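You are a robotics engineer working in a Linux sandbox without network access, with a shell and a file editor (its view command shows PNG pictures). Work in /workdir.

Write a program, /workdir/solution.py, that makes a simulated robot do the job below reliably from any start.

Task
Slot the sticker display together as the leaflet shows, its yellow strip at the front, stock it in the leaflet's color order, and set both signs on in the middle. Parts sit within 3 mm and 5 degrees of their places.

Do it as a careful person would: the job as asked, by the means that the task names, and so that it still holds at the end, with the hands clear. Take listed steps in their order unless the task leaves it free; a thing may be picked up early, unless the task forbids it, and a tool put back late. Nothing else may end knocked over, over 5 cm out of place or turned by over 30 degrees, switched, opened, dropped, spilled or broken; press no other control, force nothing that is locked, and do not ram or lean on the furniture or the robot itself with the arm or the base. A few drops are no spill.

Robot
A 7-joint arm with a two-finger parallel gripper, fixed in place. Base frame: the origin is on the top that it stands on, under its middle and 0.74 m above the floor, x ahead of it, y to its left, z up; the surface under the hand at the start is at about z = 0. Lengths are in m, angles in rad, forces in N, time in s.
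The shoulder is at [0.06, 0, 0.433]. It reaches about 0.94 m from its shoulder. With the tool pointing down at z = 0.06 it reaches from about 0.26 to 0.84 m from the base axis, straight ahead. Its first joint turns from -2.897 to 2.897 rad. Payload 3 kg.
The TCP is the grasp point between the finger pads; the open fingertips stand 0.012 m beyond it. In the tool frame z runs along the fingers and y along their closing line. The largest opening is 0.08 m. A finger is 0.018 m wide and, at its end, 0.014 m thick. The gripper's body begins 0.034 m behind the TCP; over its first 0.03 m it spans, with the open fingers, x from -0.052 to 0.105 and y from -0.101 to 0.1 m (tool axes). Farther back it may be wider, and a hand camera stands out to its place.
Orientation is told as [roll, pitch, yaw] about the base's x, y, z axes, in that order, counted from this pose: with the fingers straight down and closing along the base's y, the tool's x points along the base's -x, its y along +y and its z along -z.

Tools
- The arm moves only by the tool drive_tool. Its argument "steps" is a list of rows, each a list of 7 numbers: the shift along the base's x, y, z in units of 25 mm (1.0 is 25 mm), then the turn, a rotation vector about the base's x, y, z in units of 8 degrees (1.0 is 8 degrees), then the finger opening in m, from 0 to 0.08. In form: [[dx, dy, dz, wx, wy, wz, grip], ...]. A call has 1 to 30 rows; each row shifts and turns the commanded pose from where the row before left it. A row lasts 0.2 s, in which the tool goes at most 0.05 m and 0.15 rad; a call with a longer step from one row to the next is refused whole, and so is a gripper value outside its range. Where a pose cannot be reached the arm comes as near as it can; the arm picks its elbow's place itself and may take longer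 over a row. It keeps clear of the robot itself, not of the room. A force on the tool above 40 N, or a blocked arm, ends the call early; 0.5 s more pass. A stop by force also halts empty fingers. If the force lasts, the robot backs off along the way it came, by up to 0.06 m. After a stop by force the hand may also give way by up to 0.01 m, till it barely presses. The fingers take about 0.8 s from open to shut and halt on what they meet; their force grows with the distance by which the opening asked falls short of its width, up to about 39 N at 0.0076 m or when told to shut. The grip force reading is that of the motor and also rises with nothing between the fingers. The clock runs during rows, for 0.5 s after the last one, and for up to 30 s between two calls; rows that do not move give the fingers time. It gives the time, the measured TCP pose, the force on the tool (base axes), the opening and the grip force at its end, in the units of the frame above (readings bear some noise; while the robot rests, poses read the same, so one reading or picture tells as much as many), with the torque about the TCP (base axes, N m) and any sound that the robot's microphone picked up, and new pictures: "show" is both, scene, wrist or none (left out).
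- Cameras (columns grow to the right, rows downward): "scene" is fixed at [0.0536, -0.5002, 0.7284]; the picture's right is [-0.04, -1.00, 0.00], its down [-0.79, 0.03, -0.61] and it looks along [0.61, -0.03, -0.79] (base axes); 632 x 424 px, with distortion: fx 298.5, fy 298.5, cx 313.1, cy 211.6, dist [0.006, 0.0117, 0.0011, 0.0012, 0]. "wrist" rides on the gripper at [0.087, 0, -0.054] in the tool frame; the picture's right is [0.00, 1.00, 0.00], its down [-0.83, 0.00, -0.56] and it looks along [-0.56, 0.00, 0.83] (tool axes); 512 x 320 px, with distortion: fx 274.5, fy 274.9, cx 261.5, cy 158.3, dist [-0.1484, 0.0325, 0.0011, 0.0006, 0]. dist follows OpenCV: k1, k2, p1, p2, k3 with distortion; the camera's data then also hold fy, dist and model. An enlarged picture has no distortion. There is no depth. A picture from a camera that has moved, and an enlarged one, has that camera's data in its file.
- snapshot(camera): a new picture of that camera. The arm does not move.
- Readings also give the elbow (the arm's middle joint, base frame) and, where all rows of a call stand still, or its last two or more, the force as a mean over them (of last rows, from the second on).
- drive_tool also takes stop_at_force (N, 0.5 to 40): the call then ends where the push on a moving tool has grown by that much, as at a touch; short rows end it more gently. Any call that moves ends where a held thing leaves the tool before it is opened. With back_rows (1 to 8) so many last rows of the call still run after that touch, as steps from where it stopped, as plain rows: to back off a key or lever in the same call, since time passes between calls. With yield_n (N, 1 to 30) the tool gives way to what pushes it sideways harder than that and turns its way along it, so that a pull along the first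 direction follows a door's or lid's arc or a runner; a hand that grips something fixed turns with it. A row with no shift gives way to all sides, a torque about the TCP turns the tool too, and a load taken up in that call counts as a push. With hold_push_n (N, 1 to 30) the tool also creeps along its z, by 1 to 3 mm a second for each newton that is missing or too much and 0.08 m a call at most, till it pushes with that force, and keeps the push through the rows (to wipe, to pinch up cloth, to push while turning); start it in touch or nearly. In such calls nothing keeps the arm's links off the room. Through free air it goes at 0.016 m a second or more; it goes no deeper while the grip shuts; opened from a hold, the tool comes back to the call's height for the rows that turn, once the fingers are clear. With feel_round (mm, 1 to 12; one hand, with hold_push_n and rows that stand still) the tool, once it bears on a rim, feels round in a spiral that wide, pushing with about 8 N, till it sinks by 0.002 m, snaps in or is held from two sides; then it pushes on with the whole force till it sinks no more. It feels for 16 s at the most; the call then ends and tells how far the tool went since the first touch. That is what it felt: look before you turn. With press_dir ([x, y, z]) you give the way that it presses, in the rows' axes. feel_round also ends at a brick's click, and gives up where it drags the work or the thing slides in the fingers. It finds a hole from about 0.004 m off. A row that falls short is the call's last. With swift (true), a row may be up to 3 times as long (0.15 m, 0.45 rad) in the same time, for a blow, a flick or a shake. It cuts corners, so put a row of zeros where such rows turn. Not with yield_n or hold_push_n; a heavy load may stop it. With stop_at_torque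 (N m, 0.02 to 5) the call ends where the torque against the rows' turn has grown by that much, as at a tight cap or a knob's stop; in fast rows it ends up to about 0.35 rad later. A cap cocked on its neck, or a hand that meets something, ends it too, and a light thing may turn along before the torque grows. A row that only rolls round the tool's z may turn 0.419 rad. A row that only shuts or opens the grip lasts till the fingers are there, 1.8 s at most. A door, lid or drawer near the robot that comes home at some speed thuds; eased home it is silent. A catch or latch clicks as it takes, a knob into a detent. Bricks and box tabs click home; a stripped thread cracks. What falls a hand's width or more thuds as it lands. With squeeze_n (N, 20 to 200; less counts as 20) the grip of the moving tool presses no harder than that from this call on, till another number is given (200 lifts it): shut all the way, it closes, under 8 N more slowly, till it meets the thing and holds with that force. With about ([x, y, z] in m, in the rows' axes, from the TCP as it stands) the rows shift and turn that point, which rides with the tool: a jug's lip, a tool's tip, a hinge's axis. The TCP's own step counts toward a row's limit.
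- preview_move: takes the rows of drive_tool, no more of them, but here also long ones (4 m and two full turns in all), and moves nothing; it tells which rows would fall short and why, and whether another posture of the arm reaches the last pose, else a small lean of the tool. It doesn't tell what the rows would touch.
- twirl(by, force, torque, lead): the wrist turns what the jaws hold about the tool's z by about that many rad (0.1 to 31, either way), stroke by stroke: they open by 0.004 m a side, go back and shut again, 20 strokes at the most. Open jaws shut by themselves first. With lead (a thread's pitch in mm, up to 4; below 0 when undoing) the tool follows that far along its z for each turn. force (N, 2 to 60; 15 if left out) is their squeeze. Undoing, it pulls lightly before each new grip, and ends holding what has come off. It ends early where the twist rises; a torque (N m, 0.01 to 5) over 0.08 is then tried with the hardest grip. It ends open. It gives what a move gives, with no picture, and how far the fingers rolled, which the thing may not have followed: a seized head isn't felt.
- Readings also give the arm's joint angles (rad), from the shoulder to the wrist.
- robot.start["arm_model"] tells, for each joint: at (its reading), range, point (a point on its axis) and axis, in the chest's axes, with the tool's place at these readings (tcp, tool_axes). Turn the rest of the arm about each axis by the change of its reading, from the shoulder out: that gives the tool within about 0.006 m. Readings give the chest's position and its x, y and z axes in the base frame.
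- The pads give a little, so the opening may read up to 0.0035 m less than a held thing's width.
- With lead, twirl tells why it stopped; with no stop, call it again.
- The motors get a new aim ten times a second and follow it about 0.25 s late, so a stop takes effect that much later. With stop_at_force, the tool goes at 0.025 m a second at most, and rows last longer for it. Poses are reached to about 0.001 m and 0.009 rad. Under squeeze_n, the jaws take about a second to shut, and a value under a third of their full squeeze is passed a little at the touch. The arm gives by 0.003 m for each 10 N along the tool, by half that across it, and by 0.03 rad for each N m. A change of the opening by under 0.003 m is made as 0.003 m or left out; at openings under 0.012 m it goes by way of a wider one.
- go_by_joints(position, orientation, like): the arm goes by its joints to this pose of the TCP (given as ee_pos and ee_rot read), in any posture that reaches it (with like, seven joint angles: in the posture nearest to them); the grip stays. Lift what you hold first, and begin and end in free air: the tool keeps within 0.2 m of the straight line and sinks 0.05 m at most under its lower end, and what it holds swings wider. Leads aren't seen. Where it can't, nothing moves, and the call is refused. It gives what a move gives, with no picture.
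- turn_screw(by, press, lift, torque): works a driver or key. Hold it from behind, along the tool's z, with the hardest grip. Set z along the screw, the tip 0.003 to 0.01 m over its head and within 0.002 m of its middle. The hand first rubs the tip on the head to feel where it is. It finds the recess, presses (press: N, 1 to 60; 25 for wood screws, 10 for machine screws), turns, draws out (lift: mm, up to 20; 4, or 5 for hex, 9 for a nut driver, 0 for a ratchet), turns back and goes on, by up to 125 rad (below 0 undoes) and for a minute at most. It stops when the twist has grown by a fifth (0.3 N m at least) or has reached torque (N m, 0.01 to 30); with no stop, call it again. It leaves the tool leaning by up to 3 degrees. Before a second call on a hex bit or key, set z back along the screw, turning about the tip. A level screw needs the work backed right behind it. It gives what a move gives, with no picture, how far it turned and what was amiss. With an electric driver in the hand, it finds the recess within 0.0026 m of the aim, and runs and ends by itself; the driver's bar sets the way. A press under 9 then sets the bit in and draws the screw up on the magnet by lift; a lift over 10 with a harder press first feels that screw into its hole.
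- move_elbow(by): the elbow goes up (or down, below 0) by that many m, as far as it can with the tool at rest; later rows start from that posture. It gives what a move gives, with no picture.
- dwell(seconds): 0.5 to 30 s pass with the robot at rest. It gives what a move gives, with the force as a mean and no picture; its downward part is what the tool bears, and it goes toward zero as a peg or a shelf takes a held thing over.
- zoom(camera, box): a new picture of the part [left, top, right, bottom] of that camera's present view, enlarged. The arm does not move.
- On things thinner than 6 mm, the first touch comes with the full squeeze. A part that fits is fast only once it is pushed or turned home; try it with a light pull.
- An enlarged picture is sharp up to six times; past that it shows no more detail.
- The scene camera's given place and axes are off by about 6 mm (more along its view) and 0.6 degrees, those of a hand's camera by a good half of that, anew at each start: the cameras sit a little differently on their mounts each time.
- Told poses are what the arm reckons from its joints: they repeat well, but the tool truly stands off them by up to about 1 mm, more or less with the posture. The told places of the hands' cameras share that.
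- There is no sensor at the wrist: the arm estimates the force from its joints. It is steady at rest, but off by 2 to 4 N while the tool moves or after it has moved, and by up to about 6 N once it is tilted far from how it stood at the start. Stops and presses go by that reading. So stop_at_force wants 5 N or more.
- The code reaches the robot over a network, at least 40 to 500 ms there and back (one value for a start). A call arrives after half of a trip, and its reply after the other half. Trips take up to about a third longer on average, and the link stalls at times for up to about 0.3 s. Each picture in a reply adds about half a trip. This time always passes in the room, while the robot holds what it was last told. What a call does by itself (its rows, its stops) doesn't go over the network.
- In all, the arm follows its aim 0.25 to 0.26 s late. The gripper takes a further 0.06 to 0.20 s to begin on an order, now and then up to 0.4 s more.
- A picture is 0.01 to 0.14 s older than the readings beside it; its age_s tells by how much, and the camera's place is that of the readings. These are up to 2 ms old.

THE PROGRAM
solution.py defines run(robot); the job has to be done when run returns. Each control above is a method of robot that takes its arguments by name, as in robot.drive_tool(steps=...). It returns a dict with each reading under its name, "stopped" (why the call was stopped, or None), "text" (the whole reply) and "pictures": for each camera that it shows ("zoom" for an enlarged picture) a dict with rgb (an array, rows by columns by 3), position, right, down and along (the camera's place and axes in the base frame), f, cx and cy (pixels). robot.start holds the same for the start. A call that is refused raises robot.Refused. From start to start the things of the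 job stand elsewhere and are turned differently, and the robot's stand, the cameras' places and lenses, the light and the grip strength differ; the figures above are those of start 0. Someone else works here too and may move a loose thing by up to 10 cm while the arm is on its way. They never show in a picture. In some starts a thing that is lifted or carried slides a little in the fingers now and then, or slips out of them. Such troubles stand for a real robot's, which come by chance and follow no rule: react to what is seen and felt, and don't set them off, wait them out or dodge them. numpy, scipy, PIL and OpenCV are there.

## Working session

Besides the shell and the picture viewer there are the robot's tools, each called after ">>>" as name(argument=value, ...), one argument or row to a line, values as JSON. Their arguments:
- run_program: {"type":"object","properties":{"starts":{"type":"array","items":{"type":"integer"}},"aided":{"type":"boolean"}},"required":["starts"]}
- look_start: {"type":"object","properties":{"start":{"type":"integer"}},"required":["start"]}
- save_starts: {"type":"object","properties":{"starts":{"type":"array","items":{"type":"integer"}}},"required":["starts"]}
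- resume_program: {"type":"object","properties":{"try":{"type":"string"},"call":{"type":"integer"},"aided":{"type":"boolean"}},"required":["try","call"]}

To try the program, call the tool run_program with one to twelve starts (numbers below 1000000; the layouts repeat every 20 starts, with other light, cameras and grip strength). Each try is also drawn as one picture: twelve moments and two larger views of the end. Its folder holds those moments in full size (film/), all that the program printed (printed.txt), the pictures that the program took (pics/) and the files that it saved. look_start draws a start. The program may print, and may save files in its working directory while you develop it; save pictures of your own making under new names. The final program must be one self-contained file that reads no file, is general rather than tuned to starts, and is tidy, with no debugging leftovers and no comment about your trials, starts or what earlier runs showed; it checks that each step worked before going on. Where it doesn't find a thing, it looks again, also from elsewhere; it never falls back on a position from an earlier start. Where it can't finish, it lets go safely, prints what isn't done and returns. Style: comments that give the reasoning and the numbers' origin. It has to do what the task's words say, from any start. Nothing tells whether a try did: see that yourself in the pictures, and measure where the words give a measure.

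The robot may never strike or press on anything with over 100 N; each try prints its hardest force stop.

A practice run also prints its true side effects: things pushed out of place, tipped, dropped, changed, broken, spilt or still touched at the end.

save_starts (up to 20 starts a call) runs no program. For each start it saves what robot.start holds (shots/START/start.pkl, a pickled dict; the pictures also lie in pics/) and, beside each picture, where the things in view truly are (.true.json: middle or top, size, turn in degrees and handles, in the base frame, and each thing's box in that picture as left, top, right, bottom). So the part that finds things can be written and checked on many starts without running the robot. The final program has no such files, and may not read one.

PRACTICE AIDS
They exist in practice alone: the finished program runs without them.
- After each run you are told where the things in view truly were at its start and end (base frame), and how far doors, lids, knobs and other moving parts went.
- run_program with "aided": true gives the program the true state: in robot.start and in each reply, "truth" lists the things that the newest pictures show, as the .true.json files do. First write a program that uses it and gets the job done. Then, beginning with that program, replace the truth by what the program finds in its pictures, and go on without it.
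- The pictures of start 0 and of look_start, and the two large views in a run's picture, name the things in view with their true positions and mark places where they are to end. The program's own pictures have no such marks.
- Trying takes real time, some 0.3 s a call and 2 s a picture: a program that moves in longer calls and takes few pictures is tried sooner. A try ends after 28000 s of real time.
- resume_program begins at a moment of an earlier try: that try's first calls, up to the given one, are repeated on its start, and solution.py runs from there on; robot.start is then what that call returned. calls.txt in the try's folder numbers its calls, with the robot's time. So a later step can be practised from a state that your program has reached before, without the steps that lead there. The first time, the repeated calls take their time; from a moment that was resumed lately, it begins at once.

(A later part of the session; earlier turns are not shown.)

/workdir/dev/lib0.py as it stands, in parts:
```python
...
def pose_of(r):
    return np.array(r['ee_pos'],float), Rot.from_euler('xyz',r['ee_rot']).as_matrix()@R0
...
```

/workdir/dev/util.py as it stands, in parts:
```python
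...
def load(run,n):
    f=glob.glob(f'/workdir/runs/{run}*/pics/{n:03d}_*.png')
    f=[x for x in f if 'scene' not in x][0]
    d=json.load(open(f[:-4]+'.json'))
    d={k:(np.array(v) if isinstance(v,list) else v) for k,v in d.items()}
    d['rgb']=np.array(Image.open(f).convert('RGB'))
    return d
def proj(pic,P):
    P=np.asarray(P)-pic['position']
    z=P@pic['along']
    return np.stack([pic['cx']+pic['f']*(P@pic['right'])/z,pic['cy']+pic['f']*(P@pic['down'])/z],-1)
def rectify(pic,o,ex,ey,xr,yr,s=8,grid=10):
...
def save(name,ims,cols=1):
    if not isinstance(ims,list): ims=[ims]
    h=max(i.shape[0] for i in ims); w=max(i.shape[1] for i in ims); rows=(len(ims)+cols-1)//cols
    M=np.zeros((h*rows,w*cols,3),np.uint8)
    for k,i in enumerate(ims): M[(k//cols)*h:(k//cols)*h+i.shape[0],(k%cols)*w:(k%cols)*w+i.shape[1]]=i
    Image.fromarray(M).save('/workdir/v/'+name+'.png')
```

View /workdir/v/a.png

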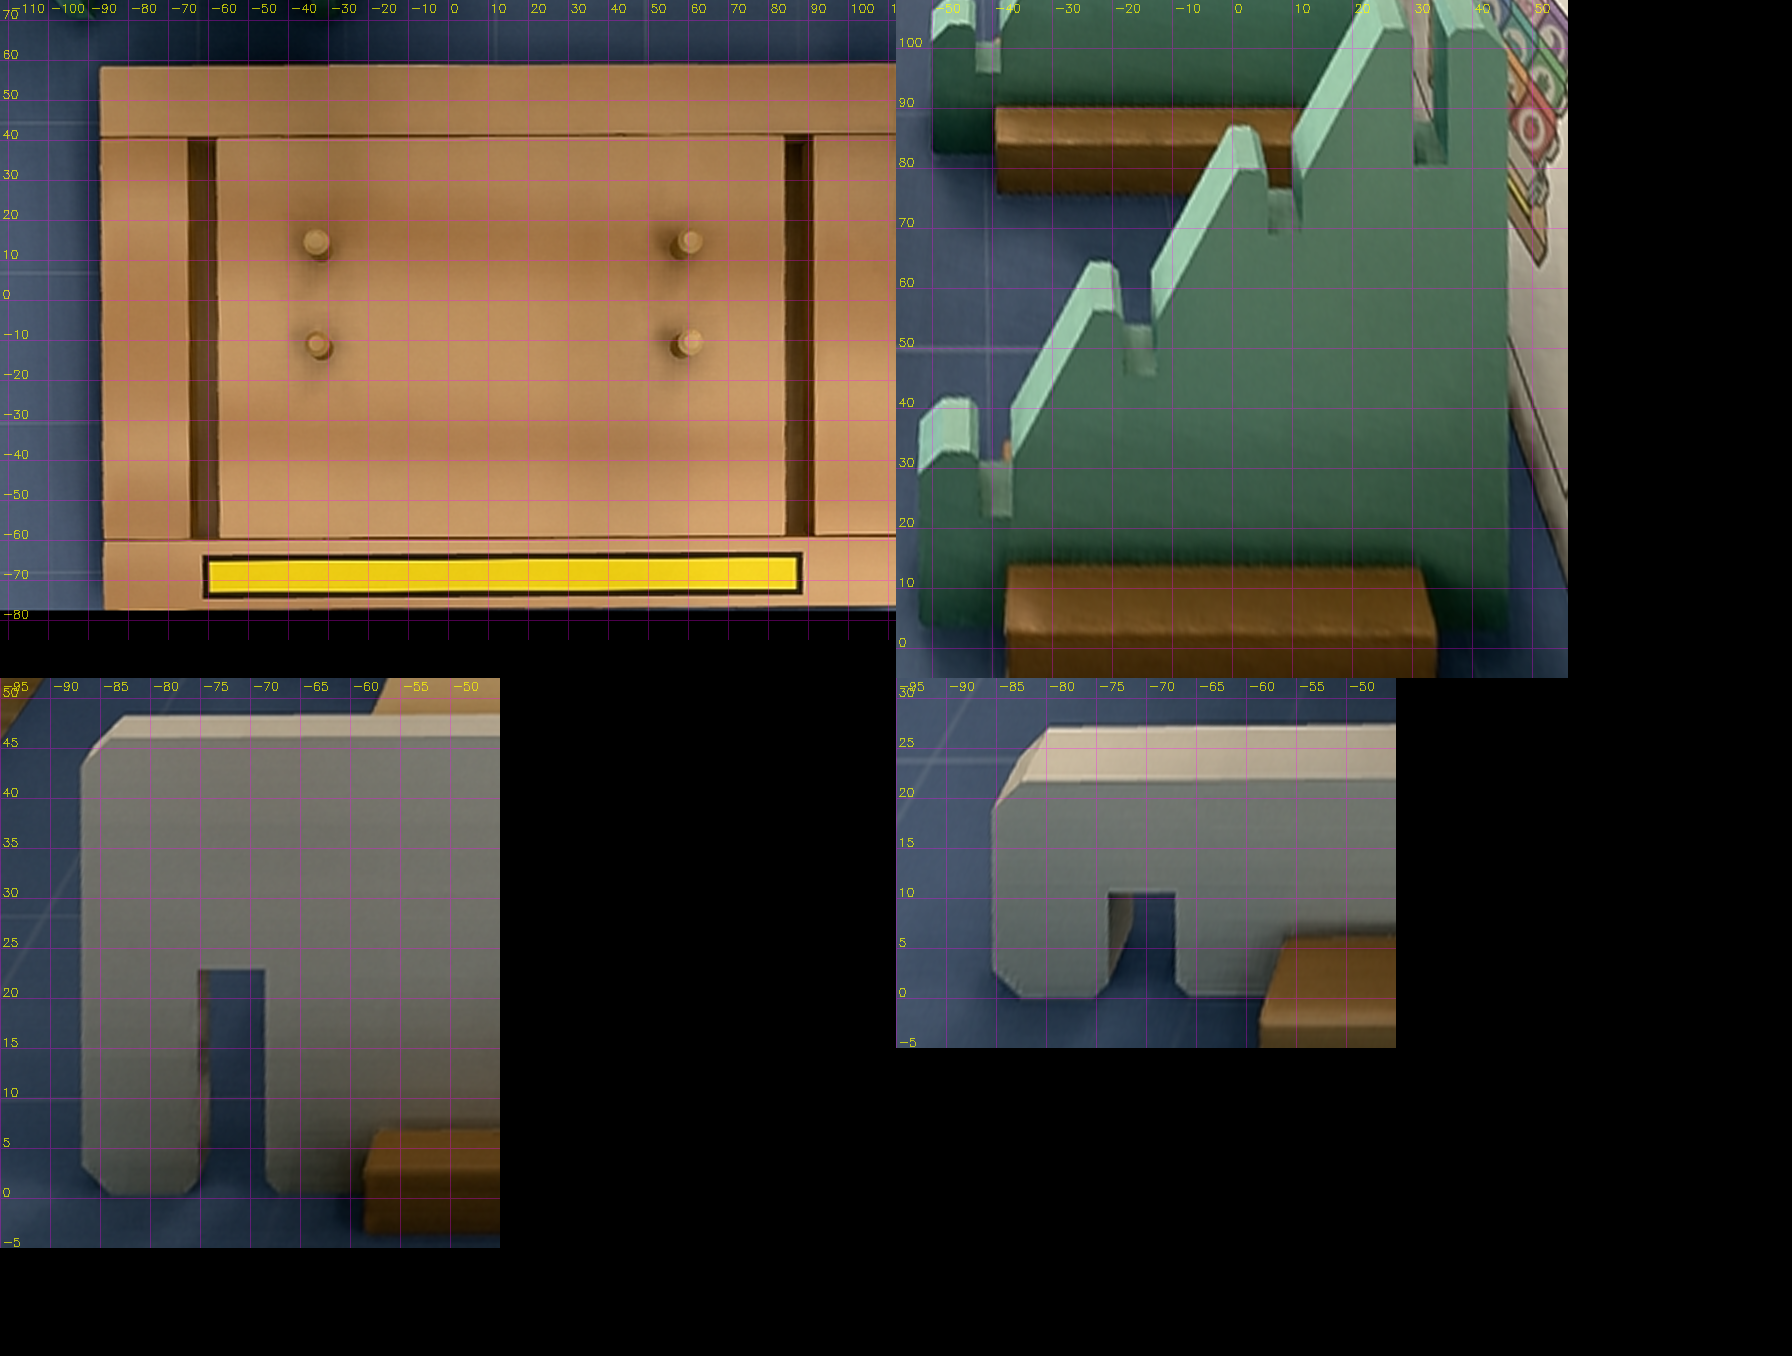

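```bash
mkdir -p /workdir/src; cd /workdir; cat > src/10_geometry.py <<'EOF'
import itertools

import cv2
import numpy as np
from scipy.spatial import ConvexHull
from scipy.spatial.transform import Rotation

MM = 0.001
DEG = np.pi / 180
EX, EY, EZ = np.eye(3)


# ----------------------------------------------------------------------------
# Frames: 4 x 4 matrices, metres
# ----------------------------------------------------------------------------

def frame(origin=(0, 0, 0), axes=None):
    T = np.eye(4)
    T[:3, 3] = origin
    if axes is not None:
        T[:3, :3] = axes
    return T


def shift(x=0.0, y=0.0, z=0.0):
    return frame((x, y, z))


def turn(axis, angle):
    return frame(axes=Rotation.from_rotvec(np.asarray(axis, float) * angle).as_matrix())


def twist(six):
    """The frame for a shift (three numbers) and a rotation vector (three more)."""
    return frame(six[:3], Rotation.from_rotvec(six[3:]).as_matrix())


def untwist(T):
    return np.r_[T[:3, 3], Rotation.from_matrix(T[:3, :3]).as_rotvec()]


def inverse(T):
    return frame(-T[:3, :3].T @ T[:3, 3], T[:3, :3].T)


def apply(T, points):
    return np.asarray(points, float) @ T[:3, :3].T + T[:3, 3]


def unit(v):
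    v = np.asarray(v, float)
    return v / np.maximum(np.linalg.norm(v, axis=-1, keepdims=True), 1e-12)


def heading(v):
    return np.arctan2(v[1], v[0])


def apart(A, B):
    """Distance and angle between two frames."""
    six = untwist(inverse(A) @ B)
    return np.linalg.norm(six[:3]), np.linalg.norm(six[3:])


def between(A, B, share):
    """The frame that share of the way from A to B, on a straight line and the short way round."""
    spin = Rotation.from_matrix(B[:3, :3] @ A[:3, :3].T).as_rotvec()
    return frame(A[:3, 3] + share * (B[:3, 3] - A[:3, 3]),
                 Rotation.from_rotvec(share * spin).as_matrix() @ A[:3, :3])


def corners_of(low, high):
    return np.array(list(itertools.product(*zip(low, high))), float)


class Shape:
    """A rigid thing in its own frame, built in millimetres and kept in metres.

    It has three descriptions: points along its edges (fitted to pictures), convex
    solids (they hide what is behind them) and points on its skin (for clearances).
    """

    def __init__(self):
        # One row per edge point: place, direction, the normals of the two faces that meet
        # there, the way to the brighter side if that is known, and the way into each face.
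        self.edges = np.zeros((0, 7, 3))
        self.solids = []
        self.skin = np.zeros((0, 3))
        self.vertices = np.zeros((0, 3))

    def edge(self, a, b, normal, other=None, bright=(0, 0, 0), step=1.0):
        a, b, normal = np.array(a, float), np.array(b, float), np.array(normal, float)
        other = normal if other is None else np.array(other, float)
        along = unit(b - a)
        inward = [np.cross(along, n) * -np.sign(np.cross(along, n) @ m)
                  for n, m in ((normal, other), (other, normal))]
        count = max(1, int(np.linalg.norm(b - a) / step))
        rows = np.empty((count, 7, 3))
        rows[:, 0] = (a + np.outer((np.arange(count) + 0.5) / count, b - a)) * MM
        rows[:, 1:] = [along, normal, other, bright, *inward]
        self.edges = np.concatenate([self.edges, rows])
        return self

    def solid(self, vertices, step=4.0):
        vertices = np.array(vertices, float)
        hull = ConvexHull(vertices)
        planes = np.unique(np.round(hull.equations, 6), axis=0) * [1, 1, 1, MM]
        self.solids.append((planes, vertices * MM))
        self.vertices = np.concatenate([self.vertices, vertices * MM])
        points = []
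        for a, b, c in vertices[hull.simplices]:
            a, b, c = min(itertools.permutations((a, b, c)), key=lambda t: np.linalg.norm(t[2] - t[1]))
            for s in np.linspace(0, 1, int(np.linalg.norm(b - a) / step) + 2):
                p, q = a + s * (b - a), a + s * (c - a)
                points.append(np.linspace(p, q, int(np.linalg.norm(q - p) / step) + 2))
        points = np.concatenate([self.skin / MM, vertices] + points)
        _, first = np.unique(np.round(points / (0.7 * step)), axis=0, return_index=True)
        self.skin = np.concatenate([points[first], vertices]) * MM
        return self

    def prism(self, outline, low, high, axis, solid=True):
        """An anticlockwise outline drawn out from low to high along x (0), y (1) or z (2)."""
        u, v = np.delete(np.eye(3), axis, axis=0)
        w = np.eye(3)[axis]
        points = [a * u + b * v for a, b in outline]
        steps = [np.subtract(q, p) for p, q in zip(outline, outline[1:] + outline[:1])]
        normals = [unit(d[1] * u - d[0] * v) for d in steps]
        for i, p in enumerate(points):
            q = points[(i + 1) % len(points)]
            self.edge(p + low * w, q + low * w, normals[i], -w)
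            self.edge(p + high * w, q + high * w, normals[i], w)
            if normals[i] @ normals[i - 1] < 0.9:
                self.edge(p + low * w, p + high * w, normals[i], normals[i - 1])
        if solid:
            self.solid([p + h * w for p in points for h in (low, high)])
        return self

    def block(self, low, high):
        (x0, y0, z0), (x1, y1, z1) = low, high
        return self.prism([(x0, y0), (x1, y0), (x1, y1), (x0, y1)], z0, z1, 2)

    def plate(self, lower, upper, thickness):
        """A sheet in the x-z plane between two profiles, both given from left to right."""
        self.prism(lower + upper[::-1], -thickness / 2, thickness / 2, 1, solid=False)
        cuts = sorted({x for x, _ in lower + upper})
        for x0, x1 in zip(cuts, cuts[1:]):
            self.solid([(x, y, np.interp(x + nudge, *zip(*profile)))
                        for x, nudge in ((x0, 1e-6), (x1, -1e-6)) for profile in (lower, upper)
                        for y in (-thickness / 2, thickness / 2)])
        return self

    def mark(self, outline, normal, brighter_inside):
        """A closed line on a face: the rim of a hole, or print."""
        outline = np.array(outline, float)
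        for a, b in zip(outline, np.roll(outline, -1, axis=0)):
            inward = np.cross(normal, unit(b - a))
            inward *= np.sign(inward @ (outline.mean(0) - a))
            self.edge(a, b, normal, bright=inward if brighter_inside else -inward)
        return self

    @property
    def corners(self):
        return corners_of(self.vertices.min(0), self.vertices.max(0))

    @property
    def size(self):
        return np.ptp(self.vertices, axis=0)

    @property
    def middle(self):
        return self.corners.mean(0)


def oblong(x, y, z, length, width):
    return [(x + i * length / 2, y + j * width / 2, z) for i, j in ((-1, -1), (1, -1), (1, 1), (-1, 1))]


def circle(centre, radius, u=EX, v=EY, count=20):
    return [np.array(centre) + radius * (np.cos(a) * u + np.sin(a) * v)
            for a in np.arange(count) * 2 * np.pi / count]
EOF
cat > dev/dims.py <<'EOF'
import sys; sys.path.insert(0,'/workdir/dev')
from util import *
exec(open('/workdir/src/10_geometry.py').read())
Shape.solid_full=Shape.solid
def fast_solid(self,vertices,step=0):
    vertices=np.array(vertices,float); hull=ConvexHull(vertices)
    self.solids.append((np.unique(np.round(hull.equations,6),axis=0)*[1,1,1,MM],vertices*MM)); self.vertices=np.concatenate([self.vertices,vertices*MM]); return self
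Shape.solid=fast_solid
# fixed counts so that finite differences line up
COUNTS={}
_edge=Shape.edge
def edge(self,a,b,normal,other=None,bright=(0,0,0),step=1.0):
    L=np.linalg.norm(np.subtract(b,a)); k=(CUR[0],self.__dict__.setdefault('k',0)); self.k+=1
    c=COUNTS.setdefault(k,max(1,int(L)))
    return _edge(self,a,b,normal,other,bright,L/(c+.5))
Shape.edge=edge; CUR=[0]
def hidden(eye,P,things):
    h=np.zeros(len(P),bool)
    for sh,T in things:
        Ti=inverse(T); e=apply(Ti,eye); Q=apply(Ti,P)
        for pl,_ in sh.solids:
            a=pl[:,:3]@e+pl[:,3]+0.00015; b=Q@pl[:,:3].T+pl[:,3]+0.00015
            t=a/(a-b+1e-15)
            lo=np.where((a>0)&(b<=0),t,0).max(1); hi=np.where((a<=0)&(b>0),t,1).min(1)
            h|=(lo<hi)&~((a>0)&(b>0)).any(1)
    return h
def solve(pics,build,P0,sig,iters=(10,6,4,3,2,2,2),viewsig=(0.0003,0.0005),show=None):
    names=list(P0); x=np.array([P0[k] for k in names],float); x0=x.copy(); sg=np.array([sig.get(k,sig['*']) for k in names])
    nv=len(pics); cam=np.zeros(6); vw=np.zeros((nv,6))
    told=[frame(p['position'],np.stack([p['right'],p['down'],p['along']],1)) for p in pics]
    def world(x):
        th=build(dict(zip(names,x)))
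        E=np.concatenate([np.concatenate([apply(T,s.edges[:,0])[:,None],s.edges[:,1:]@T[:3,:3].T],1) for s,T in th])
        return th,E
    for reach in iters:
        th,E=world(x); dE=[]
        for i in range(len(x)):
            y=x.copy(); y[i]+=0.01; dE.append((world(y)[1][:,0]-E[:,0])/0.01 if sg[i]>0 else 0*E[:,0])
        dE=np.stack(dE,-1); rows=[];res=[];vis=[]
        for k,p in enumerate(pics):
            C=told[k]@twist(cam)@twist(vw[k]); eye=C[:3,3]; R=C[:3,:3]
            Q=(E[:,0]-eye)@R; uv=Q[:,:2]/Q[:,2:]*p['f']+[p['cx'],p['cy']]; H,W=p['rgb'].shape[:2]
            ray=unit(eye-E[:,0])
            ok=(Q[:,2]>0.02)&(uv[:,0]>5)&(uv[:,0]<W-5)&(uv[:,1]>5)&(uv[:,1]<H-5)&(np.maximum((ray*E[:,2]).sum(1),(ray*E[:,3]).sum(1))>0.1)
            i=np.nonzero(ok)[0]; i=i[~hidden(eye,E[i,0],th)]
            Q=Q[i];uv=uv[i]
            D=np.zeros((len(i),2,3)); D[:,0,0]=D[:,1,1]=1; D[:,:,2]=-Q[:,:2]/Q[:,2:]; D*=(p['f']/Q[:,2])[:,None,None]
            t=unit(np.einsum('nij,nj->ni',D,E[i,1]@R)); n=np.stack([-t[:,1],t[:,0]],1); g=np.einsum('ni,nij->nj',n,D)
            s=np.arange(-reach-1.5,reach+1.6,0.5); im=p['rgb'].astype(np.float32)
            prof=sum(cv2.remap(im,*[(uv[:,None,c]+s*n[:,None,c]+o*t[:,None,c]).astype(np.float32) for c in (0,1)],cv2.INTER_LINEAR) for o in (-1,0,1))/3
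            d=prof[:,4:]-prof[:,:-4]+prof[:,3:-1]-prof[:,1:-3]; s=s[2:-2]; mag=np.linalg.norm(d,axis=2)
            pol=np.sign((g*(E[i,4]@R)).sum(1)); mag=np.where((pol[:,None]*d.sum(2))<0,0,mag)
            pk=(mag[:,1:-1]>=mag[:,2:])&(mag[:,1:-1]>mag[:,:-2])
            sc=np.where(pk,np.sqrt(mag[:,1:-1])*np.exp(-0.5*(s[1:-1]/(0.6*reach))**2),0); j=sc.argmax(1)+1; a=np.arange(len(i))
            m0,m1,m2=mag[a,j-1],mag[a,j],mag[a,j+1]; r=s[j]+0.25*(m2-m0)/np.maximum(2*m1-m0-m2,1e-6)
            good=(sc.max(1)>0)&(m1>25)
            J=np.zeros((len(i),len(x)+6+6*nv)); J[:,:len(x)]=np.einsum('nj,njk->nk',g@R.T,dE[i])
            Jc=np.concatenate([-g,-np.cross(Q,g)],1); J[:,len(x):len(x)+6]=Jc; J[:,len(x)+6+6*k:len(x)+12+6*k]=Jc
            rows.append(J[good]); res.append(r[good]); vis.append((uv,n,r,good))
        J=np.concatenate(rows); r=np.concatenate(res)
        pr=np.r_[np.maximum(sg,1e-9),[.004]*3,[.007]*3,([viewsig[0]]*3+[viewsig[1]]*3)*nv]; cur=np.r_[x-x0,cam,vw.ravel()]
        dx=np.zeros(len(pr))
        for it in range(8):
            e=r-J@dx; w=1/(1+(e/(max(0.4,reach/5)))**2)/1.5**2
            Js=J*pr; Hh=Js.T@(Js*w[:,None])+np.eye(len(pr)); dx=pr*np.linalg.solve(Hh,Js.T@(w*r)-cur/pr)
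        x=x+dx[:len(x)]; cam=cam+dx[len(x):len(x)+6]; vw=vw+dx[len(x)+6:].reshape(nv,6)
    sd=pr*np.sqrt(np.diag(np.linalg.inv(Hh)))
    print('median res',np.median(abs(e)).round(2),len(e),'cam',(cam*1000).round(2)); print('views',abs(vw*1000).max(0).round(2))
    print(', '.join(f'{k}={v:.2f}({s:.2f})' for k,v,s,g in zip(names,x,sd,sg) if g>0))
    if show:
        ims=[]
        for p,(uv,n,r,good) in zip(pics,vis):
            im=p['rgb'].copy()
            for q,rr,g in zip(uv,r,good): cv2.circle(im,tuple(np.round(q).astype(int)),0,(0,255,0) if g and abs(rr)<0.7 else (255,0,0),-1)
            ims.append(im[::-1,::-1])
        save(show,ims,3)
    return dict(zip(names,x)),cam
def at(x,y,z,yaw=0): return shift(x*MM,y*MM,z*MM)@turn(EZ,yaw*DEG)
EOF
cat > /tmp/a.py <<'EOF'
exec(open('/workdir/dev/dims.py').read())
def build(p):
    CUR[0]='base'; b=Shape()
    b.block((-p['L']/2,-p['W']/2,-p['h']),(p['L']/2,p['W']/2,0))
    for s in (-1,1): 
        b.mark(oblong(s*p['sx'],p['sy'],0,p['sw'],p['sl']),EZ,False)
        for y in (p['py0'],p['py1']):
            b.mark(circle((s*p['px'],y,p['ph']),p['ptop'],count=10),EZ,True)
    b.mark(oblong(0,p['ty'],p['tz'],p['tl'],p['tw']),EZ,True)
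    b.mark(oblong(0,p['ty'],p['tz'],p['ol'],p['ow']),EZ,False)
    CUR[0]='side'; up=[(-50,32-p['c3']),(-50+p['c3'],32)]; w=p['nw']/2;c=p['c']
    for k in range(4):
        x=p[f'n{k}']; top=p[f't{k}']
        up+=([(x-w-p[f'l{k}'],top)] if k else [])+[(x-w-c,top),(x-w,top-c),(x-w,p[f'f{k}']),(x+w,p[f'f{k}'])]+([(x+w,p[f'r{k}'])] if k<3 else [(x+w,top-c),(x+w+c,top)])
    up+=[(50-p['c3'],102),(50,102-p['c3'])]
    s=Shape().plate([(-50,p['cb']),(-50+p['cb'],0),(50-p['cb'],0),(50,p['cb'])],up,p['st'])
    def rail(h,name):
        CUR[0]=name; L=p['rl']/2;x=p['rx'];w=p['rw']/2;d=p[name+'d'];c=1.5
        lo=[(x-w-c,0),(x-w,c),(x-w,d),(x+w,d),(x+w,c),(x+w+c,0),(L-3,0),(L,3)]
        return Shape().plate([(-a,b) for a,b in lo[::-1]]+lo,[(-L,h-3),(-L+3,h),(L-3,h),(L,h-3)],p['rt'])
    def step(h,name):
        CUR[0]=name; s=Shape().block((-p['el']/2,-p['ew']/2,0),(p['el']/2,p['ew']/2,h))
        for k in (-1,1): s.mark(circle((k*p['hx'],0,h),p['hr']),EZ,False)
        return s
    r=rail(p['rh'],'rail')
    return [(b,at(p['bx'],p['by'],p['bz'],p['byaw'])),(s,at(390+p['ox'],-148+p['oy'],9+p['oz'],90)),(s,at(455+p['ox'],-148+p['oy'],9+p['oz'],90)),
      (rail(p['bh'],'back'),at(250+p['qx'],-240+p['qy'],9+p['qz']))]+[(r,at(250+p['qx'],y+p['qy'],9+p['qz'])) for y in (-295,-350,-405)]+[(step(24,'lo'),at(250+p['qx'],-180+p['qy'],9+p['qz'])),(step(48,'hi'),at(250+p['qx'],-120+p['qy'],9+p['qz']))]
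P=dict(bx=500,by=-285,bz=25,byaw=0,L=200,W=136,h=16,sx=74.5,sy=0,sw=6.8,sl=100.8,px=45,py0=0,py1=25,ph=9,ptop=1.8,ty=-59,tz=0.2,tl=147,tw=8,ol=150,ow=11,
 c3=3,nw=5.8,c=1.5,n0=-37.5,n1=-12.5,n2=12.5,n3=37.5,t0=32,t1=56,t2=80,t3=102,f0=21,f1=45,f2=69,f3=79,r0=32,r1=56,r2=80,l1=5,l2=5,l3=5,cb=1.5,st=6,
 rl=179,rx=74.5,rw=6.8,raild=11,backd=23,rt=5,rh=22,bh=46,el=142,ew=24,hx=45,hr=3.5,ox=0,oy=0,oz=0,qx=0,qy=0,qz=0)
pics=[load('006',n) for n in (21,26,27,33,38,46,52,53,58,63,64)]
sig={'*':1.0,'bx':5,'by':5,'bz':3,'ox':.5,'oy':.5,'oz':.5,'qx':.5,'qy':.5,'qz':.5}
s0={k:0 for k in P}; s0.update({'*':0,'bx':5,'by':5,'bz':3,'byaw':.5,'h':3})
Q,cam=solve(pics,build,P,s0,iters=(25,20,14,10,6,4),viewsig=(1e-5,1e-5))
import builtins
P.update(Q)
Q,cam=solve(pics,build,P,sig,iters=(25,20,14,10,6,4,3,2,2),show='a')
EOF
time python3 /tmp/a.py
```

```text
median res 0.5 18693 cam [ 3.64  0.8  -1.68  4.61 -3.24  4.52]
views [0.02 0.03 0.01 0.01 0.   0.  ]
bx=500.78(0.02), by=-285.30(0.01), bz=26.55(0.04), byaw=0.04(0.01), h=16.38(0.12)
median res 0.11 18040 cam [ 3.99  0.33 -2.56  1.78 -3.94  4.21]
views [0.63 0.53 0.81 0.67 0.43 0.45]
bx=500.73(0.12), by=-282.90(0.12), bz=26.72(0.30), byaw=0.03(0.02), L=200.24(0.16), W=131.73(0.10), h=10.70(0.13), sx=74.77(0.06), sy=-2.18(0.08), sw=7.31(0.04), sl=101.35(0.18), px=45.22(0.13), py0=-4.34(0.22), py1=20.14(0.19), ph=8.45(0.23), ptop=2.87(0.10), ty=-61.97(0.05), tz=0.08(0.06), tl=147.36(0.22), tw=7.79(0.04), ol=150.56(0.19), ow=10.90(0.04), c3=5.33(0.14), nw=0.12(0.06), c=5.37(0.13), n0=-34.02(0.06), n1=-9.75(0.07), n2=15.01(0.08), n3=39.62(0.07), t0=29.95(0.34), t1=54.85(0.21), t2=82.97(0.28), t3=106.53(0.23), f0=20.77(0.27), f1=43.91(0.26), f2=68.92(0.31), f3=79.77(0.38), r0=29.43(0.22), r1=53.50(0.28), r2=77.70(0.29), l1=10.39(0.14), l2=8.06(0.17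), l3=8.63(0.15), cb=1.93(0.25), st=6.08(0.06), rl=181.62(0.16), rx=75.61(0.07), rw=6.78(0.11), raild=7.46(0.24), backd=20.62(0.25), rt=0.06(0.04), rh=23.91(0.08), bh=47.55(0.06), el=141.58(0.11), ew=23.61(0.05), hx=45.07(0.09), hr=3.48(0.07), ox=0.34(0.13), oy=0.41(0.13), oz=-0.59(0.30), qx=0.04(0.15), qy=0.86(0.16), qz=-0.10(0.29)
real	0m42.924s
user	0m45.449s
sys	0m0.529s
```

View /workdir/v/a.png

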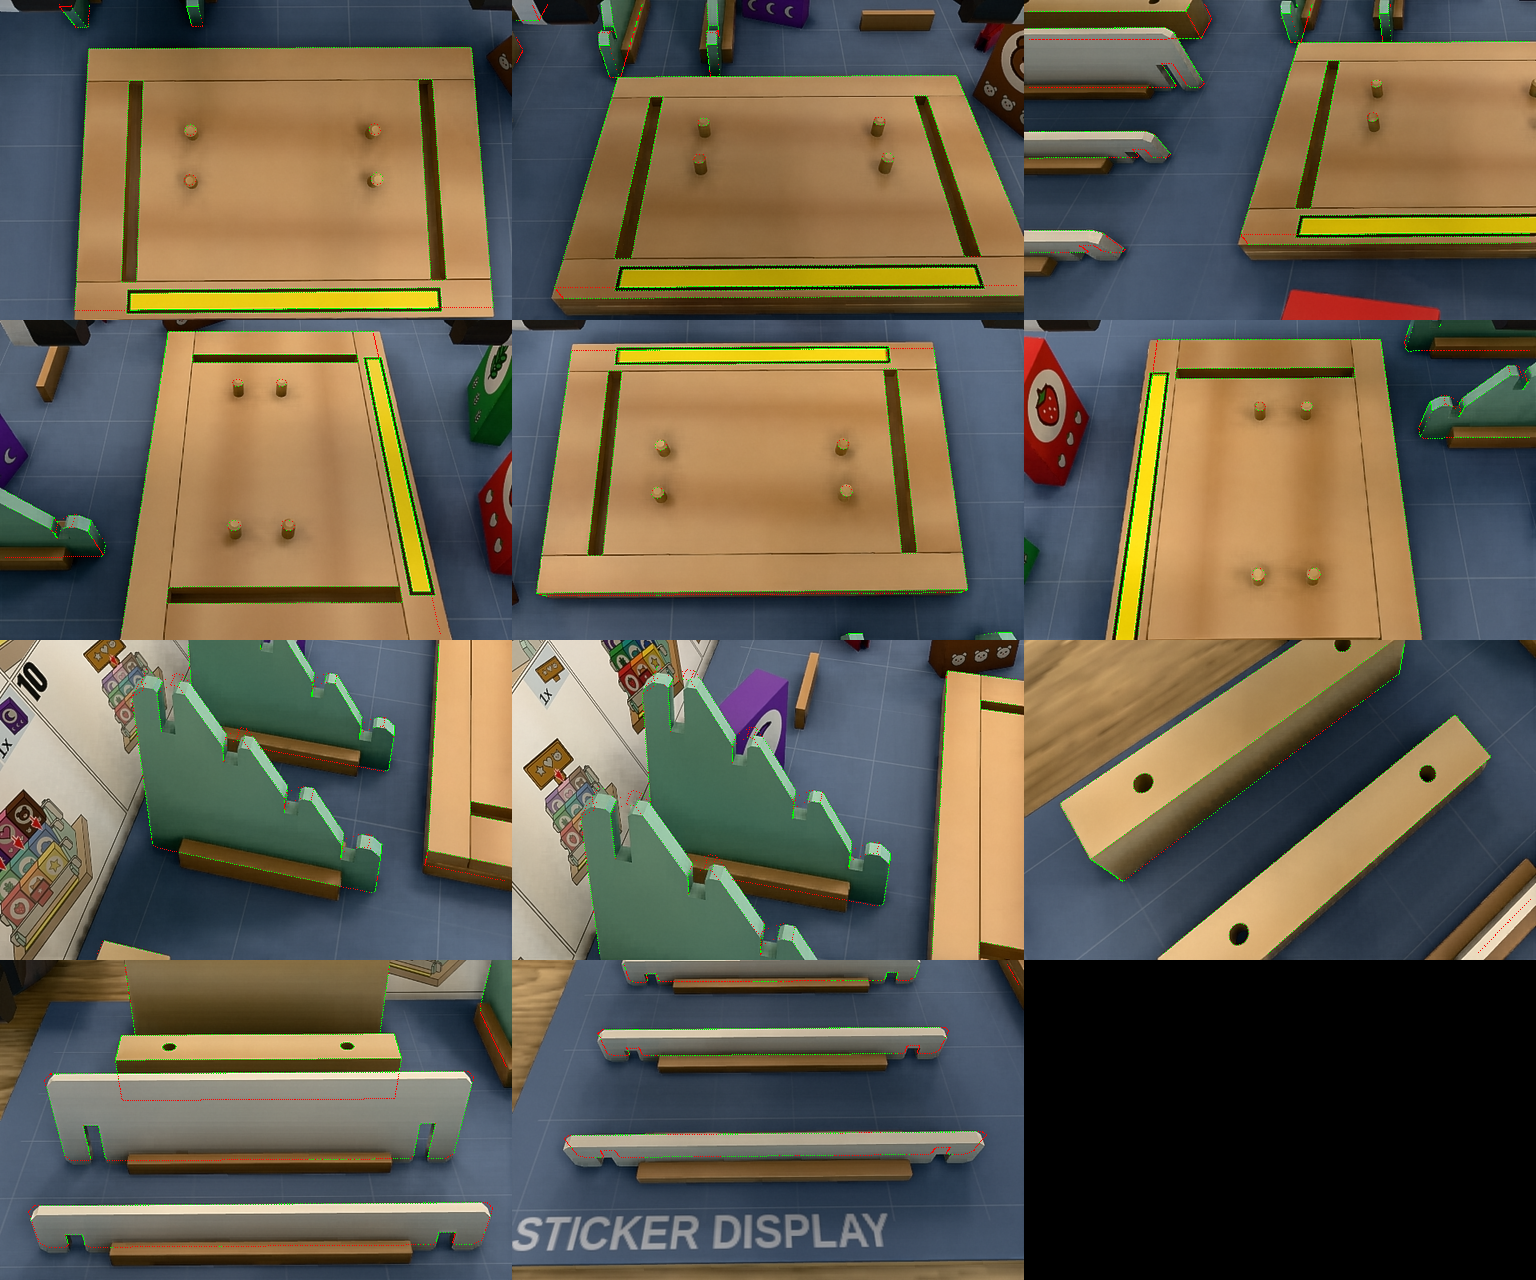

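```bash
cd /workdir; sed -i 's/viewsig=(0.0003,0.0005),show=None):/viewsig=(0.0003,0.0005),show=None,cam0=np.zeros(6)):/; s/cam=np.zeros(6); vw=/cam=np.array(cam0); vw=/' dev/dims.py; python3 - <<'EOF'
s=open('/tmp/a.py').read()
s=s[:s.index('s0={k:0')]+'''
P.update(bx=500.5,by=-285,bz=27,h=18,ty=-59.5,sw=7.2,sl=101.2)
s0={k:0 for k in P}; s0.update({'*':0,'bx':5,'by':5,'bz':3,'byaw':.5,'h':3,'ox':1,'oy':1,'oz':1,'qx':1,'qy':1,'qz':1})
Q,cam=solve(pics,build,P,s0,iters=(5,4,3,3),cam0=np.array([3.99,0.33,-2.56,1.78,-3.94,4.21])/1000)
P.update(Q)
Q,cam=solve(pics,build,P,sig,iters=(5,4,3,3,2,2),show='a',cam0=cam)
pickle.dump((Q,cam),open('/tmp/q.pkl','wb'))
ims=[]
for n in (21,26,33,38):
    p=load('006',n); C=frame(p['position'],np.stack([p['right'],p['down'],p['along']],1))@twist(cam)
    p.update(position=C[:3,3],right=C[:3,0],down=C[:3,1],along=C[:3,2])
    for dz in (0,.009):
        ims.append(rectify(p,np.array([Q['bx'],Q['by'],Q['bz']])/1000+[0,0,dz],[1,0,0],[0,1,0],(30,60),(-15,40),s=7,grid=5))
save('b',ims,8)
'''
open('/tmp/a.py','w').write(s)
EOF
python3 /tmp/a.py
```

```text
median res 0.22 18521 cam [ 4.02  0.69 -2.06  3.51 -4.67  4.02]
views [0.37 0.71 0.33 0.84 0.41 0.8 ]
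bx=500.70(0.12), by=-285.09(0.12), bz=26.62(0.39), byaw=0.03(0.02), h=17.36(0.10), ox=0.62(0.13), oy=0.45(0.12), oz=-2.11(0.39), qx=0.29(0.13), qy=-0.26(0.14), qz=-0.09(0.40)
median res 0.1 18683 cam [ 3.83  0.28 -1.42  3.12 -4.1   4.25]
views [0.22 0.47 0.18 0.5  0.43 0.57]
bx=500.73(0.12), by=-284.93(0.11), bz=26.01(0.30), byaw=0.03(0.02), L=199.82(0.14), W=135.73(0.10), h=17.49(0.12), sx=74.61(0.06), sy=-0.03(0.07), sw=7.30(0.04), sl=101.12(0.15), px=44.83(0.13), py0=-2.06(0.18), py1=22.61(0.19), ph=8.83(0.26), ptop=2.47(0.10), ty=-59.60(0.05), tz=0.46(0.05), tl=146.88(0.21), tw=7.76(0.04), ol=150.07(0.18), ow=10.86(0.04), c3=3.79(0.14), nw=5.74(0.05), c=1.53(0.08), n0=-36.81(0.07), n1=-12.33(0.07), n2=12.19(0.07), n3=36.72(0.06), t0=31.09(0.21), t1=55.25(0.17), t2=79.32(0.19), t3=103.39(0.17), f0=20.18(0.20), f1=44.33(0.21), f2=68.33(0.21), f3=80.29(0.20), r0=29.78(0.21), r1=53.79(0.24), r2=77.93(0.25), l1=5.06(0.12), l2=5.07(0.12), l3=5.09(0.11), cb=2.43(0.26), st=6.08(0.05), rl=179.17(0.12), rx=74.54(0.06), rw=6.70(0.08), raild=10.44(0.18), backd=22.60(0.22), rt=5.16(0.04), rh=21.75(0.07), bh=45.94(0.06), el=141.29(0.10), ew=23.56(0.05), hx=44.97(0.09), hr=3.48(0.07), ox=0.59(0.13), oy=0.31(0.13), oz=-1.82(0.30), qx=0.37(0.14), qy=-0.06(0.15), qz=-0.53(0.29)
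```

View /workdir/v/b.png

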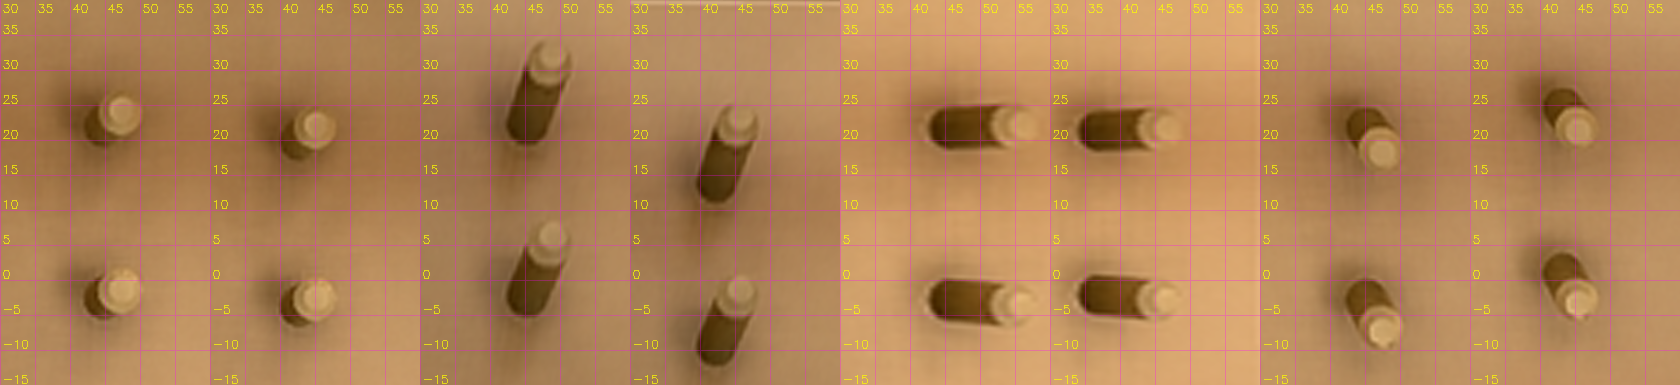

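```bash
cd /workdir; cat > dev/ex1.py <<'EOF'
def run(robot):
    rng=np.random.default_rng(0)
    cmd=list(pose_of(robot.start)); log=[]
    def rows(ds,**k):
        st=[]
        for d in ds:
            d=np.array(d,float); cmd[0]=cmd[0]+d[:3]; cmd[1]=Rot.from_rotvec(d[3:]).as_matrix()@cmd[1]
            st.append(list(d[:3]/0.025)+list(d[3:]/np.radians(8))+[0.02])
        r=robot.drive_tool(steps=st,**k); p,R=pose_of(r)
        return r,np.r_[p-cmd[0],Rot.from_matrix(R@cmd[1].T).as_rotvec()]*1000
    d=np.r_[np.array([0.5,-0.285,0.12])-cmd[0],0,0,0.3]
    rows([d/12]*12)
    def trial(name,f):
        E=[]
        for k in range(10):
            d=np.r_[rng.normal(0,0.01,3),rng.normal(0,0.03,3)]
            rows([d]); E.append(f(-d)[1])
        E=np.array(E); print(name,'mean',E.mean(0).round(2),'sd',E.std(0).round(2))
    trial('plain',lambda d:rows([d]))
    trial('slow',lambda d:rows([d/8]*8))
    s=np.array([.002,.002,.002,.012,.012,.02])
    trial('shake',lambda d:rows([d,s,-s]))
    def degauss(d):
        a=[1,-.8,.6,-.45,.3,-.2,.1,0]; st=np.diff([0]+a)
        return rows([d]+[s*x for x in st])
    trial('degauss',degauss)
    def down(d):
        rows([d+np.array([0,0,.012,0,0,0])]); return rows([[0,0,-.003,0,0,0]]*4)
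    trial('down',down)
    for k in range(16):
        r,e=rows([[0,0,-.0007,0,0,0]]); print(e.round(1),r['joint angles'])
    for k in range(14):
        r,e=rows([[0,0,0,0,0,.003 if k<7 else -.003]]); print(e.round(1),r['joint angles'][-1])
    p=cmd[0].copy(); rows([[0,0,(0.05-p[2])/3,0,0,0]]*3)
    r,e=rows([[0,0,-.002,0,0,0]]*10,stop_at_force=6); print(r['text'])
    for k in range(2):
        r,e=rows([[0,0,0,0,0,0]]*3); print(r['ee_pos'],r['contact_force'],[k for k in r])
    r,e=rows([[0,0,.01,0,0,0]]); print(r['ee_pos'],r['contact_force'])
    r,e=rows([[0,0,-.0005,0,0,0]]*30,stop_at_force=6); print(r['ee_pos'],r['contact_force'],r['stopped'])
    r,e=rows([[0,0,.01,0,0,0]]); print(r['ee_pos'],r['contact_force'])
    print(robot.preview_move(steps=[[20,0,0,0,0,0,0.02]]))
EOF
cat dev/lib0.py dev/ex1.py > solution.py
```

```text
(no output)
```

>>> run_program(
  starts=[2],
)

```text
start 2: the program ran to its end; ended at 194 s after 149 calls; force stops 0; side effects: none; picture: runs/007_start2/film.png
truly, at the start (base frame, m): low step middle [0.25, -0.18, 0.021], turned 0.0 degrees; high step middle [0.25, -0.12, 0.033], turned 0.0 degrees; stepped side middle [0.39, -0.148, 0.06], turned 0.0 degrees; stepped side middle [0.455, -0.148, 0.06], turned 0.0 degrees; slotted rail middle [0.25, -0.405, 0.02], turned 0.0 degrees; slotted rail middle [0.25, -0.35, 0.02], turned 0.0 degrees; slotted rail middle [0.25, -0.295, 0.02], turned 0.0 degrees; back panel middle [0.25, -0.24, 0.032], turned 0.0 degrees; red sticker box middle [0.464, -0.398, 0.041], turned 173.0 degrees; orange sticker box middle [0.763, -0.307, 0.041], turned 38.0 degrees; yellow sticker box middle [0.637, -0.438, 0.041], turned 118.0 degrees; green sticker box middle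 [0.544, -0.411, 0.041], turned 168.0 degrees; teal sticker box middle [0.863, -0.188, 0.041], turned 152.0 degrees; blue sticker box middle [0.674, -0.37, 0.041], turned -143.0 degrees; purple sticker box middle [0.495, -0.129, 0.041], turned 161.0 degrees; pink sticker box middle [0.73, -0.183, 0.041], turned -18.0 degrees
truly, at the end (base frame, m): low step middle [0.25, -0.18, 0.021], turned 0.0 degrees; high step middle [0.25, -0.12, 0.033], turned 0.0 degrees; stepped side middle [0.455, -0.148, 0.06], turned 0.0 degrees; slotted rail middle [0.25, -0.405, 0.02], turned 0.0 degrees; slotted rail middle [0.25, -0.35, 0.02], turned 0.0 degrees; slotted rail middle [0.25, -0.295, 0.02], turned 0.0 degrees; back panel middle [0.25, -0.24, 0.032], turned 0.0 degrees; red sticker box middle [0.464, -0.398, 0.041], turned 173.0 degrees; orange sticker box middle [0.763, -0.307, 0.041], turned 38.0 degrees; yellow sticker box middle [0.637, -0.438, 0.041], turned 118.0 degrees; green sticker box middle [0.544, -0.411, 0.041], turned 168.0 degrees; teal sticker box middle [0.863, -0.188, 0.041], turned 152.0 degrees; blue sticker box middle [0.674, -0.37, 0.041], turned -143.0 degrees; purple sticker box middle [0.495, -0.129, 0.041], turned 161.0 degrees; pink sticker box middle [0.73, -0.183, 0.041], turned -18.0 degrees; brown sticker box middle [0.633, -0.232, 0.041], turned -62.0 degrees
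 [-0.757, 0.569, 0.147, 2.257, -0.246, 0.333, -0.705]
[-1.6 -0.7 -0.1  2.9  4.1 -0. ] [-0.757, 0.572, 0.145, 2.257, -0.246, 0.332, -0.703]
[-1.8 -0.8 -0.7  2.9  4.1 -0. ] [-0.756, 0.574, 0.145, 2.255, -0.246, 0.33, -0.703]
[-1.8 -0.8 -0.7  2.9  4.1 -3. ] -0.703
[-1.8 -0.8 -0.7  1.6  4.7  2. ] -0.71
[-1.8 -0.8 -0.7  1.6  4.7 -1. ] -0.71
[-1.8 -0.8 -0.7  1.6  4.7 -4. ] -0.71
[-1.8 -0.8 -0.7  1.9  3.8  2. ] -0.717
[-1.8 -0.8 -0.7  1.9  3.8 -1. ] -0.717
[-1.8 -0.8 -0.7  1.9  3.8 -4. ] -0.717
[-1.8 -0.8 -0.7  1.9  3.8 -1. ] -0.717
[-1.8 -0.8 -0.7  1.9  3.8  2. ] -0.717
[-1.8 -0.8 -0.7  1.9  3.8  5. ] -0.717
[-1.8 -0.8 -0.8  1.9  3.8 -1. ] -0.71
[-1.8 -0.8 -0.8  1.9  3.8  2. ] -0.71
[-1.8 -0.8 -0.8  1.9  3.8  5. ] -0.71
[-1.8 -0.8 -0.8  2.   3.8 -1. ] -0.703
time_s: 182.9
ee_pos: [0.4983, -0.2863, 0.0393]
ee_rot: [0.003, 0.003, 0.303]
contact_force: [-0.8, -1.3, 1.0]
torque: [0.12, -0.11, 0.25]
finger_gap: 0.0198
grasp_force: 0.1
joint angles: [-0.707, 0.764, 0.087, 2.169, -0.278, 0.222, -0.677]
elbow: [0.276, -0.1751, 0.604]
joints allow a turn about the tool's z of: [3.665, -3.491]
chest position: [-0.0001, -0.0, 0.4329]
chest axes: [[1.0, 0.0, 0.0], [0.0, 1.0, 0.0], [0.0, 0.0, 1.0]]
stopped in row 8: the force on the tool changed by as much as was asked; the commanded pose now lies on the row's line, as far along as the tool got
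[0.4983, -0.2863, 0.0393] [-0.8, -1.3, 1.0] ['stopped', 'text', 'time_s', 'ee_pos', 'ee_rot', 'contact_force', 'mean force', 'torque', 'finger_gap', 'grasp_force', 'joint angles', 'elbow', "joints allow a turn about the tool's z of", 'chest position', 'chest axes', 'pictures']
[0.4983, -0.2863, 0.0393] [-1.6, -1.0, 3.0] ['stopped', 'text', 'time_s', 'ee_pos', 'ee_rot', 'contact_force', 'mean force', 'torque', 'finger_gap', 'grasp_force', 'joint angles', 'elbow', "joints allow a turn about the tool's z of", 'chest position', 'chest axes', 'pictures']
[0.4979, -0.2859, 0.0491] [-1.3, -0.6, 1.2]
[0.4984, -0.2866, 0.0393] [-4.7, 1.2, 8.7] stopped in row 25: the force on the tool changed by as much as was asked; the commanded pose now lies on the row's line, as far along as the tool got
[0.498, -0.286, 0.0485] [-2.4, 0.7, 0.9]
{'stopped': None, 'text': 'would fall short: row 1 (row 1: the arm is stretched; short by 0.207 m and 0.0 rad; no clear posture reaches the last pose from here)', 'would fall short': 'row 1 (row 1: the arm is stretched; short by 0.207 m and 0.0 rad; no clear posture reaches the last pose from here)', 'pictures': {}}
```

```bash
cd /workdir; head -21 runs/007_start2/printed.txt
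```

```text
plain mean [-0.42  0.53  0.3  -0.41 -0.02 -2.  ] sd [0.37 0.35 0.26 2.46 2.11 1.27]
slow mean [-1.44 -0.03 -0.03 -1.81 -0.25 -0.9 ] sd [0.56 0.7  0.26 1.69 3.24 1.64]
shake mean [-1.92 -0.89 -0.06  1.14  0.36  0.1 ] sd [0.42 0.25 0.19 1.36 2.78 1.92]
degauss mean [-2.   -1.13 -0.22  1.66  0.73  0.2 ] sd [0.27 0.22 0.15 2.24 2.66 2.27]
down mean [-1.9  -1.09 -0.28  2.31  1.67  1.3 ] sd [0.18 0.29 0.28 1.09 2.47 1.68]
[-2.  -0.7 -0.5  2.9  4.1 -0. ] [-0.764, 0.546, 0.155, 2.267, -0.239, 0.347, -0.709]
[-2.1 -0.7  0.2  2.9  4.1 -0. ] [-0.764, 0.546, 0.155, 2.267, -0.239, 0.347, -0.709]
[-1.9 -0.7  0.1  2.9  4.1 -0. ] [-0.764, 0.548, 0.154, 2.265, -0.241, 0.346, -0.709]
[-1.8 -0.7 -0.5  2.9  4.1 -0. ] [-0.763, 0.552, 0.154, 2.264, -0.241, 0.344, -0.709]
[-2.1 -0.7 -0.9  2.9  4.1 -0. ] [-0.763, 0.555, 0.152, 2.264, -0.241, 0.344, -0.709]
[-1.9 -0.8 -0.7  2.9  4.1 -0. ] [-0.763, 0.555, 0.152, 2.262, -0.243, 0.342, -0.707]
[-1.9 -0.9  0.2  2.9  4.1 -0. ] [-0.763, 0.555, 0.152, 2.262, -0.243, 0.342, -0.707]
[-1.8 -0.9 -0.2  2.9  4.1 -0. ] [-0.761, 0.559, 0.15, 2.262, -0.243, 0.34, -0.707]
[-1.8 -0.7 -0.6  2.9  4.1 -0. ] [-0.761, 0.562, 0.15, 2.26, -0.243, 0.339, -0.707]
[-1.9 -0.8 -0.9  2.9  4.1 -0. ] [-0.759, 0.564, 0.148, 2.26, -0.244, 0.337, -0.705]
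[-1.8 -0.9  0.   2.9  4.1 -0. ] [-0.759, 0.564, 0.148, 2.26, -0.244, 0.337, -0.705]
[-1.9 -0.7 -0.2  2.9  4.1 -0. ] [-0.759, 0.567, 0.148, 2.258, -0.244, 0.335, -0.705]
[-1.6 -0.8 -0.6  2.9  4.1 -0. ] [-0.757, 0.569, 0.147, 2.257, -0.246, 0.333, -0.705]
[-1.6 -0.8  0.2  2.9  4.1 -0. ] [-0.757, 0.569, 0.147, 2.257, -0.246, 0.333, -0.705]
[-1.6 -0.7 -0.1  2.9  4.1 -0. ] [-0.757, 0.572, 0.145, 2.257, -0.246, 0.332, -0.703]
[-1.8 -0.8 -0.7  2.9  4.1 -0. ] [-0.756, 0.574, 0.145, 2.255, -0.246, 0.33, -0.703]
```

```bash
cd /workdir; cat > dev/ex1.py <<'EOF'
def run(robot):
    rng=np.random.default_rng(0)
    cmd=list(pose_of(robot.start)); log=[]
    def rows(ds,tag,**k):
        st=[]
        for d in ds:
            d=np.array(d,float); cmd[0]=cmd[0]+d[:3]; cmd[1]=Rot.from_rotvec(d[3:]).as_matrix()@cmd[1]
            st.append(list(d[:3]/0.025)+list(d[3:]/np.radians(8))+[0.02])
        r=robot.drive_tool(steps=st,**k); p,R=pose_of(r)
        log.append((tag,cmd[0].copy(),cmd[1].copy(),p,R,r['joint angles']))
    d=np.r_[np.array([0.5,-0.15,0.2])-cmd[0],0,0,0.3]
    rows([d/12]*12,'go')
    x=np.zeros(6)
    for k in range(50):
        y=np.r_[rng.uniform(-.002,.002,3),0,0,0]; rows([y-x],'pos'); x=y
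    for k in range(40):
        y=np.r_[0,0,0,rng.uniform(-.015,.015,3)]; rows([y-x],'rot'); x=y
    for k in range(20):
        y=np.r_[rng.uniform(-.02,.02,3),0,0,0]; rows([(y-x)/8]*8,'big'); x=y
    for k in range(20):
        y=np.r_[0,0,0,rng.uniform(-.1,.1,3)]; rows([(y-x)/8]*8,'bigrot'); x=y
    pickle.dump(log,open('log.pkl','wb'))
EOF
cat dev/lib0.py dev/ex1.py > solution.py
```

```text
(no output)
```

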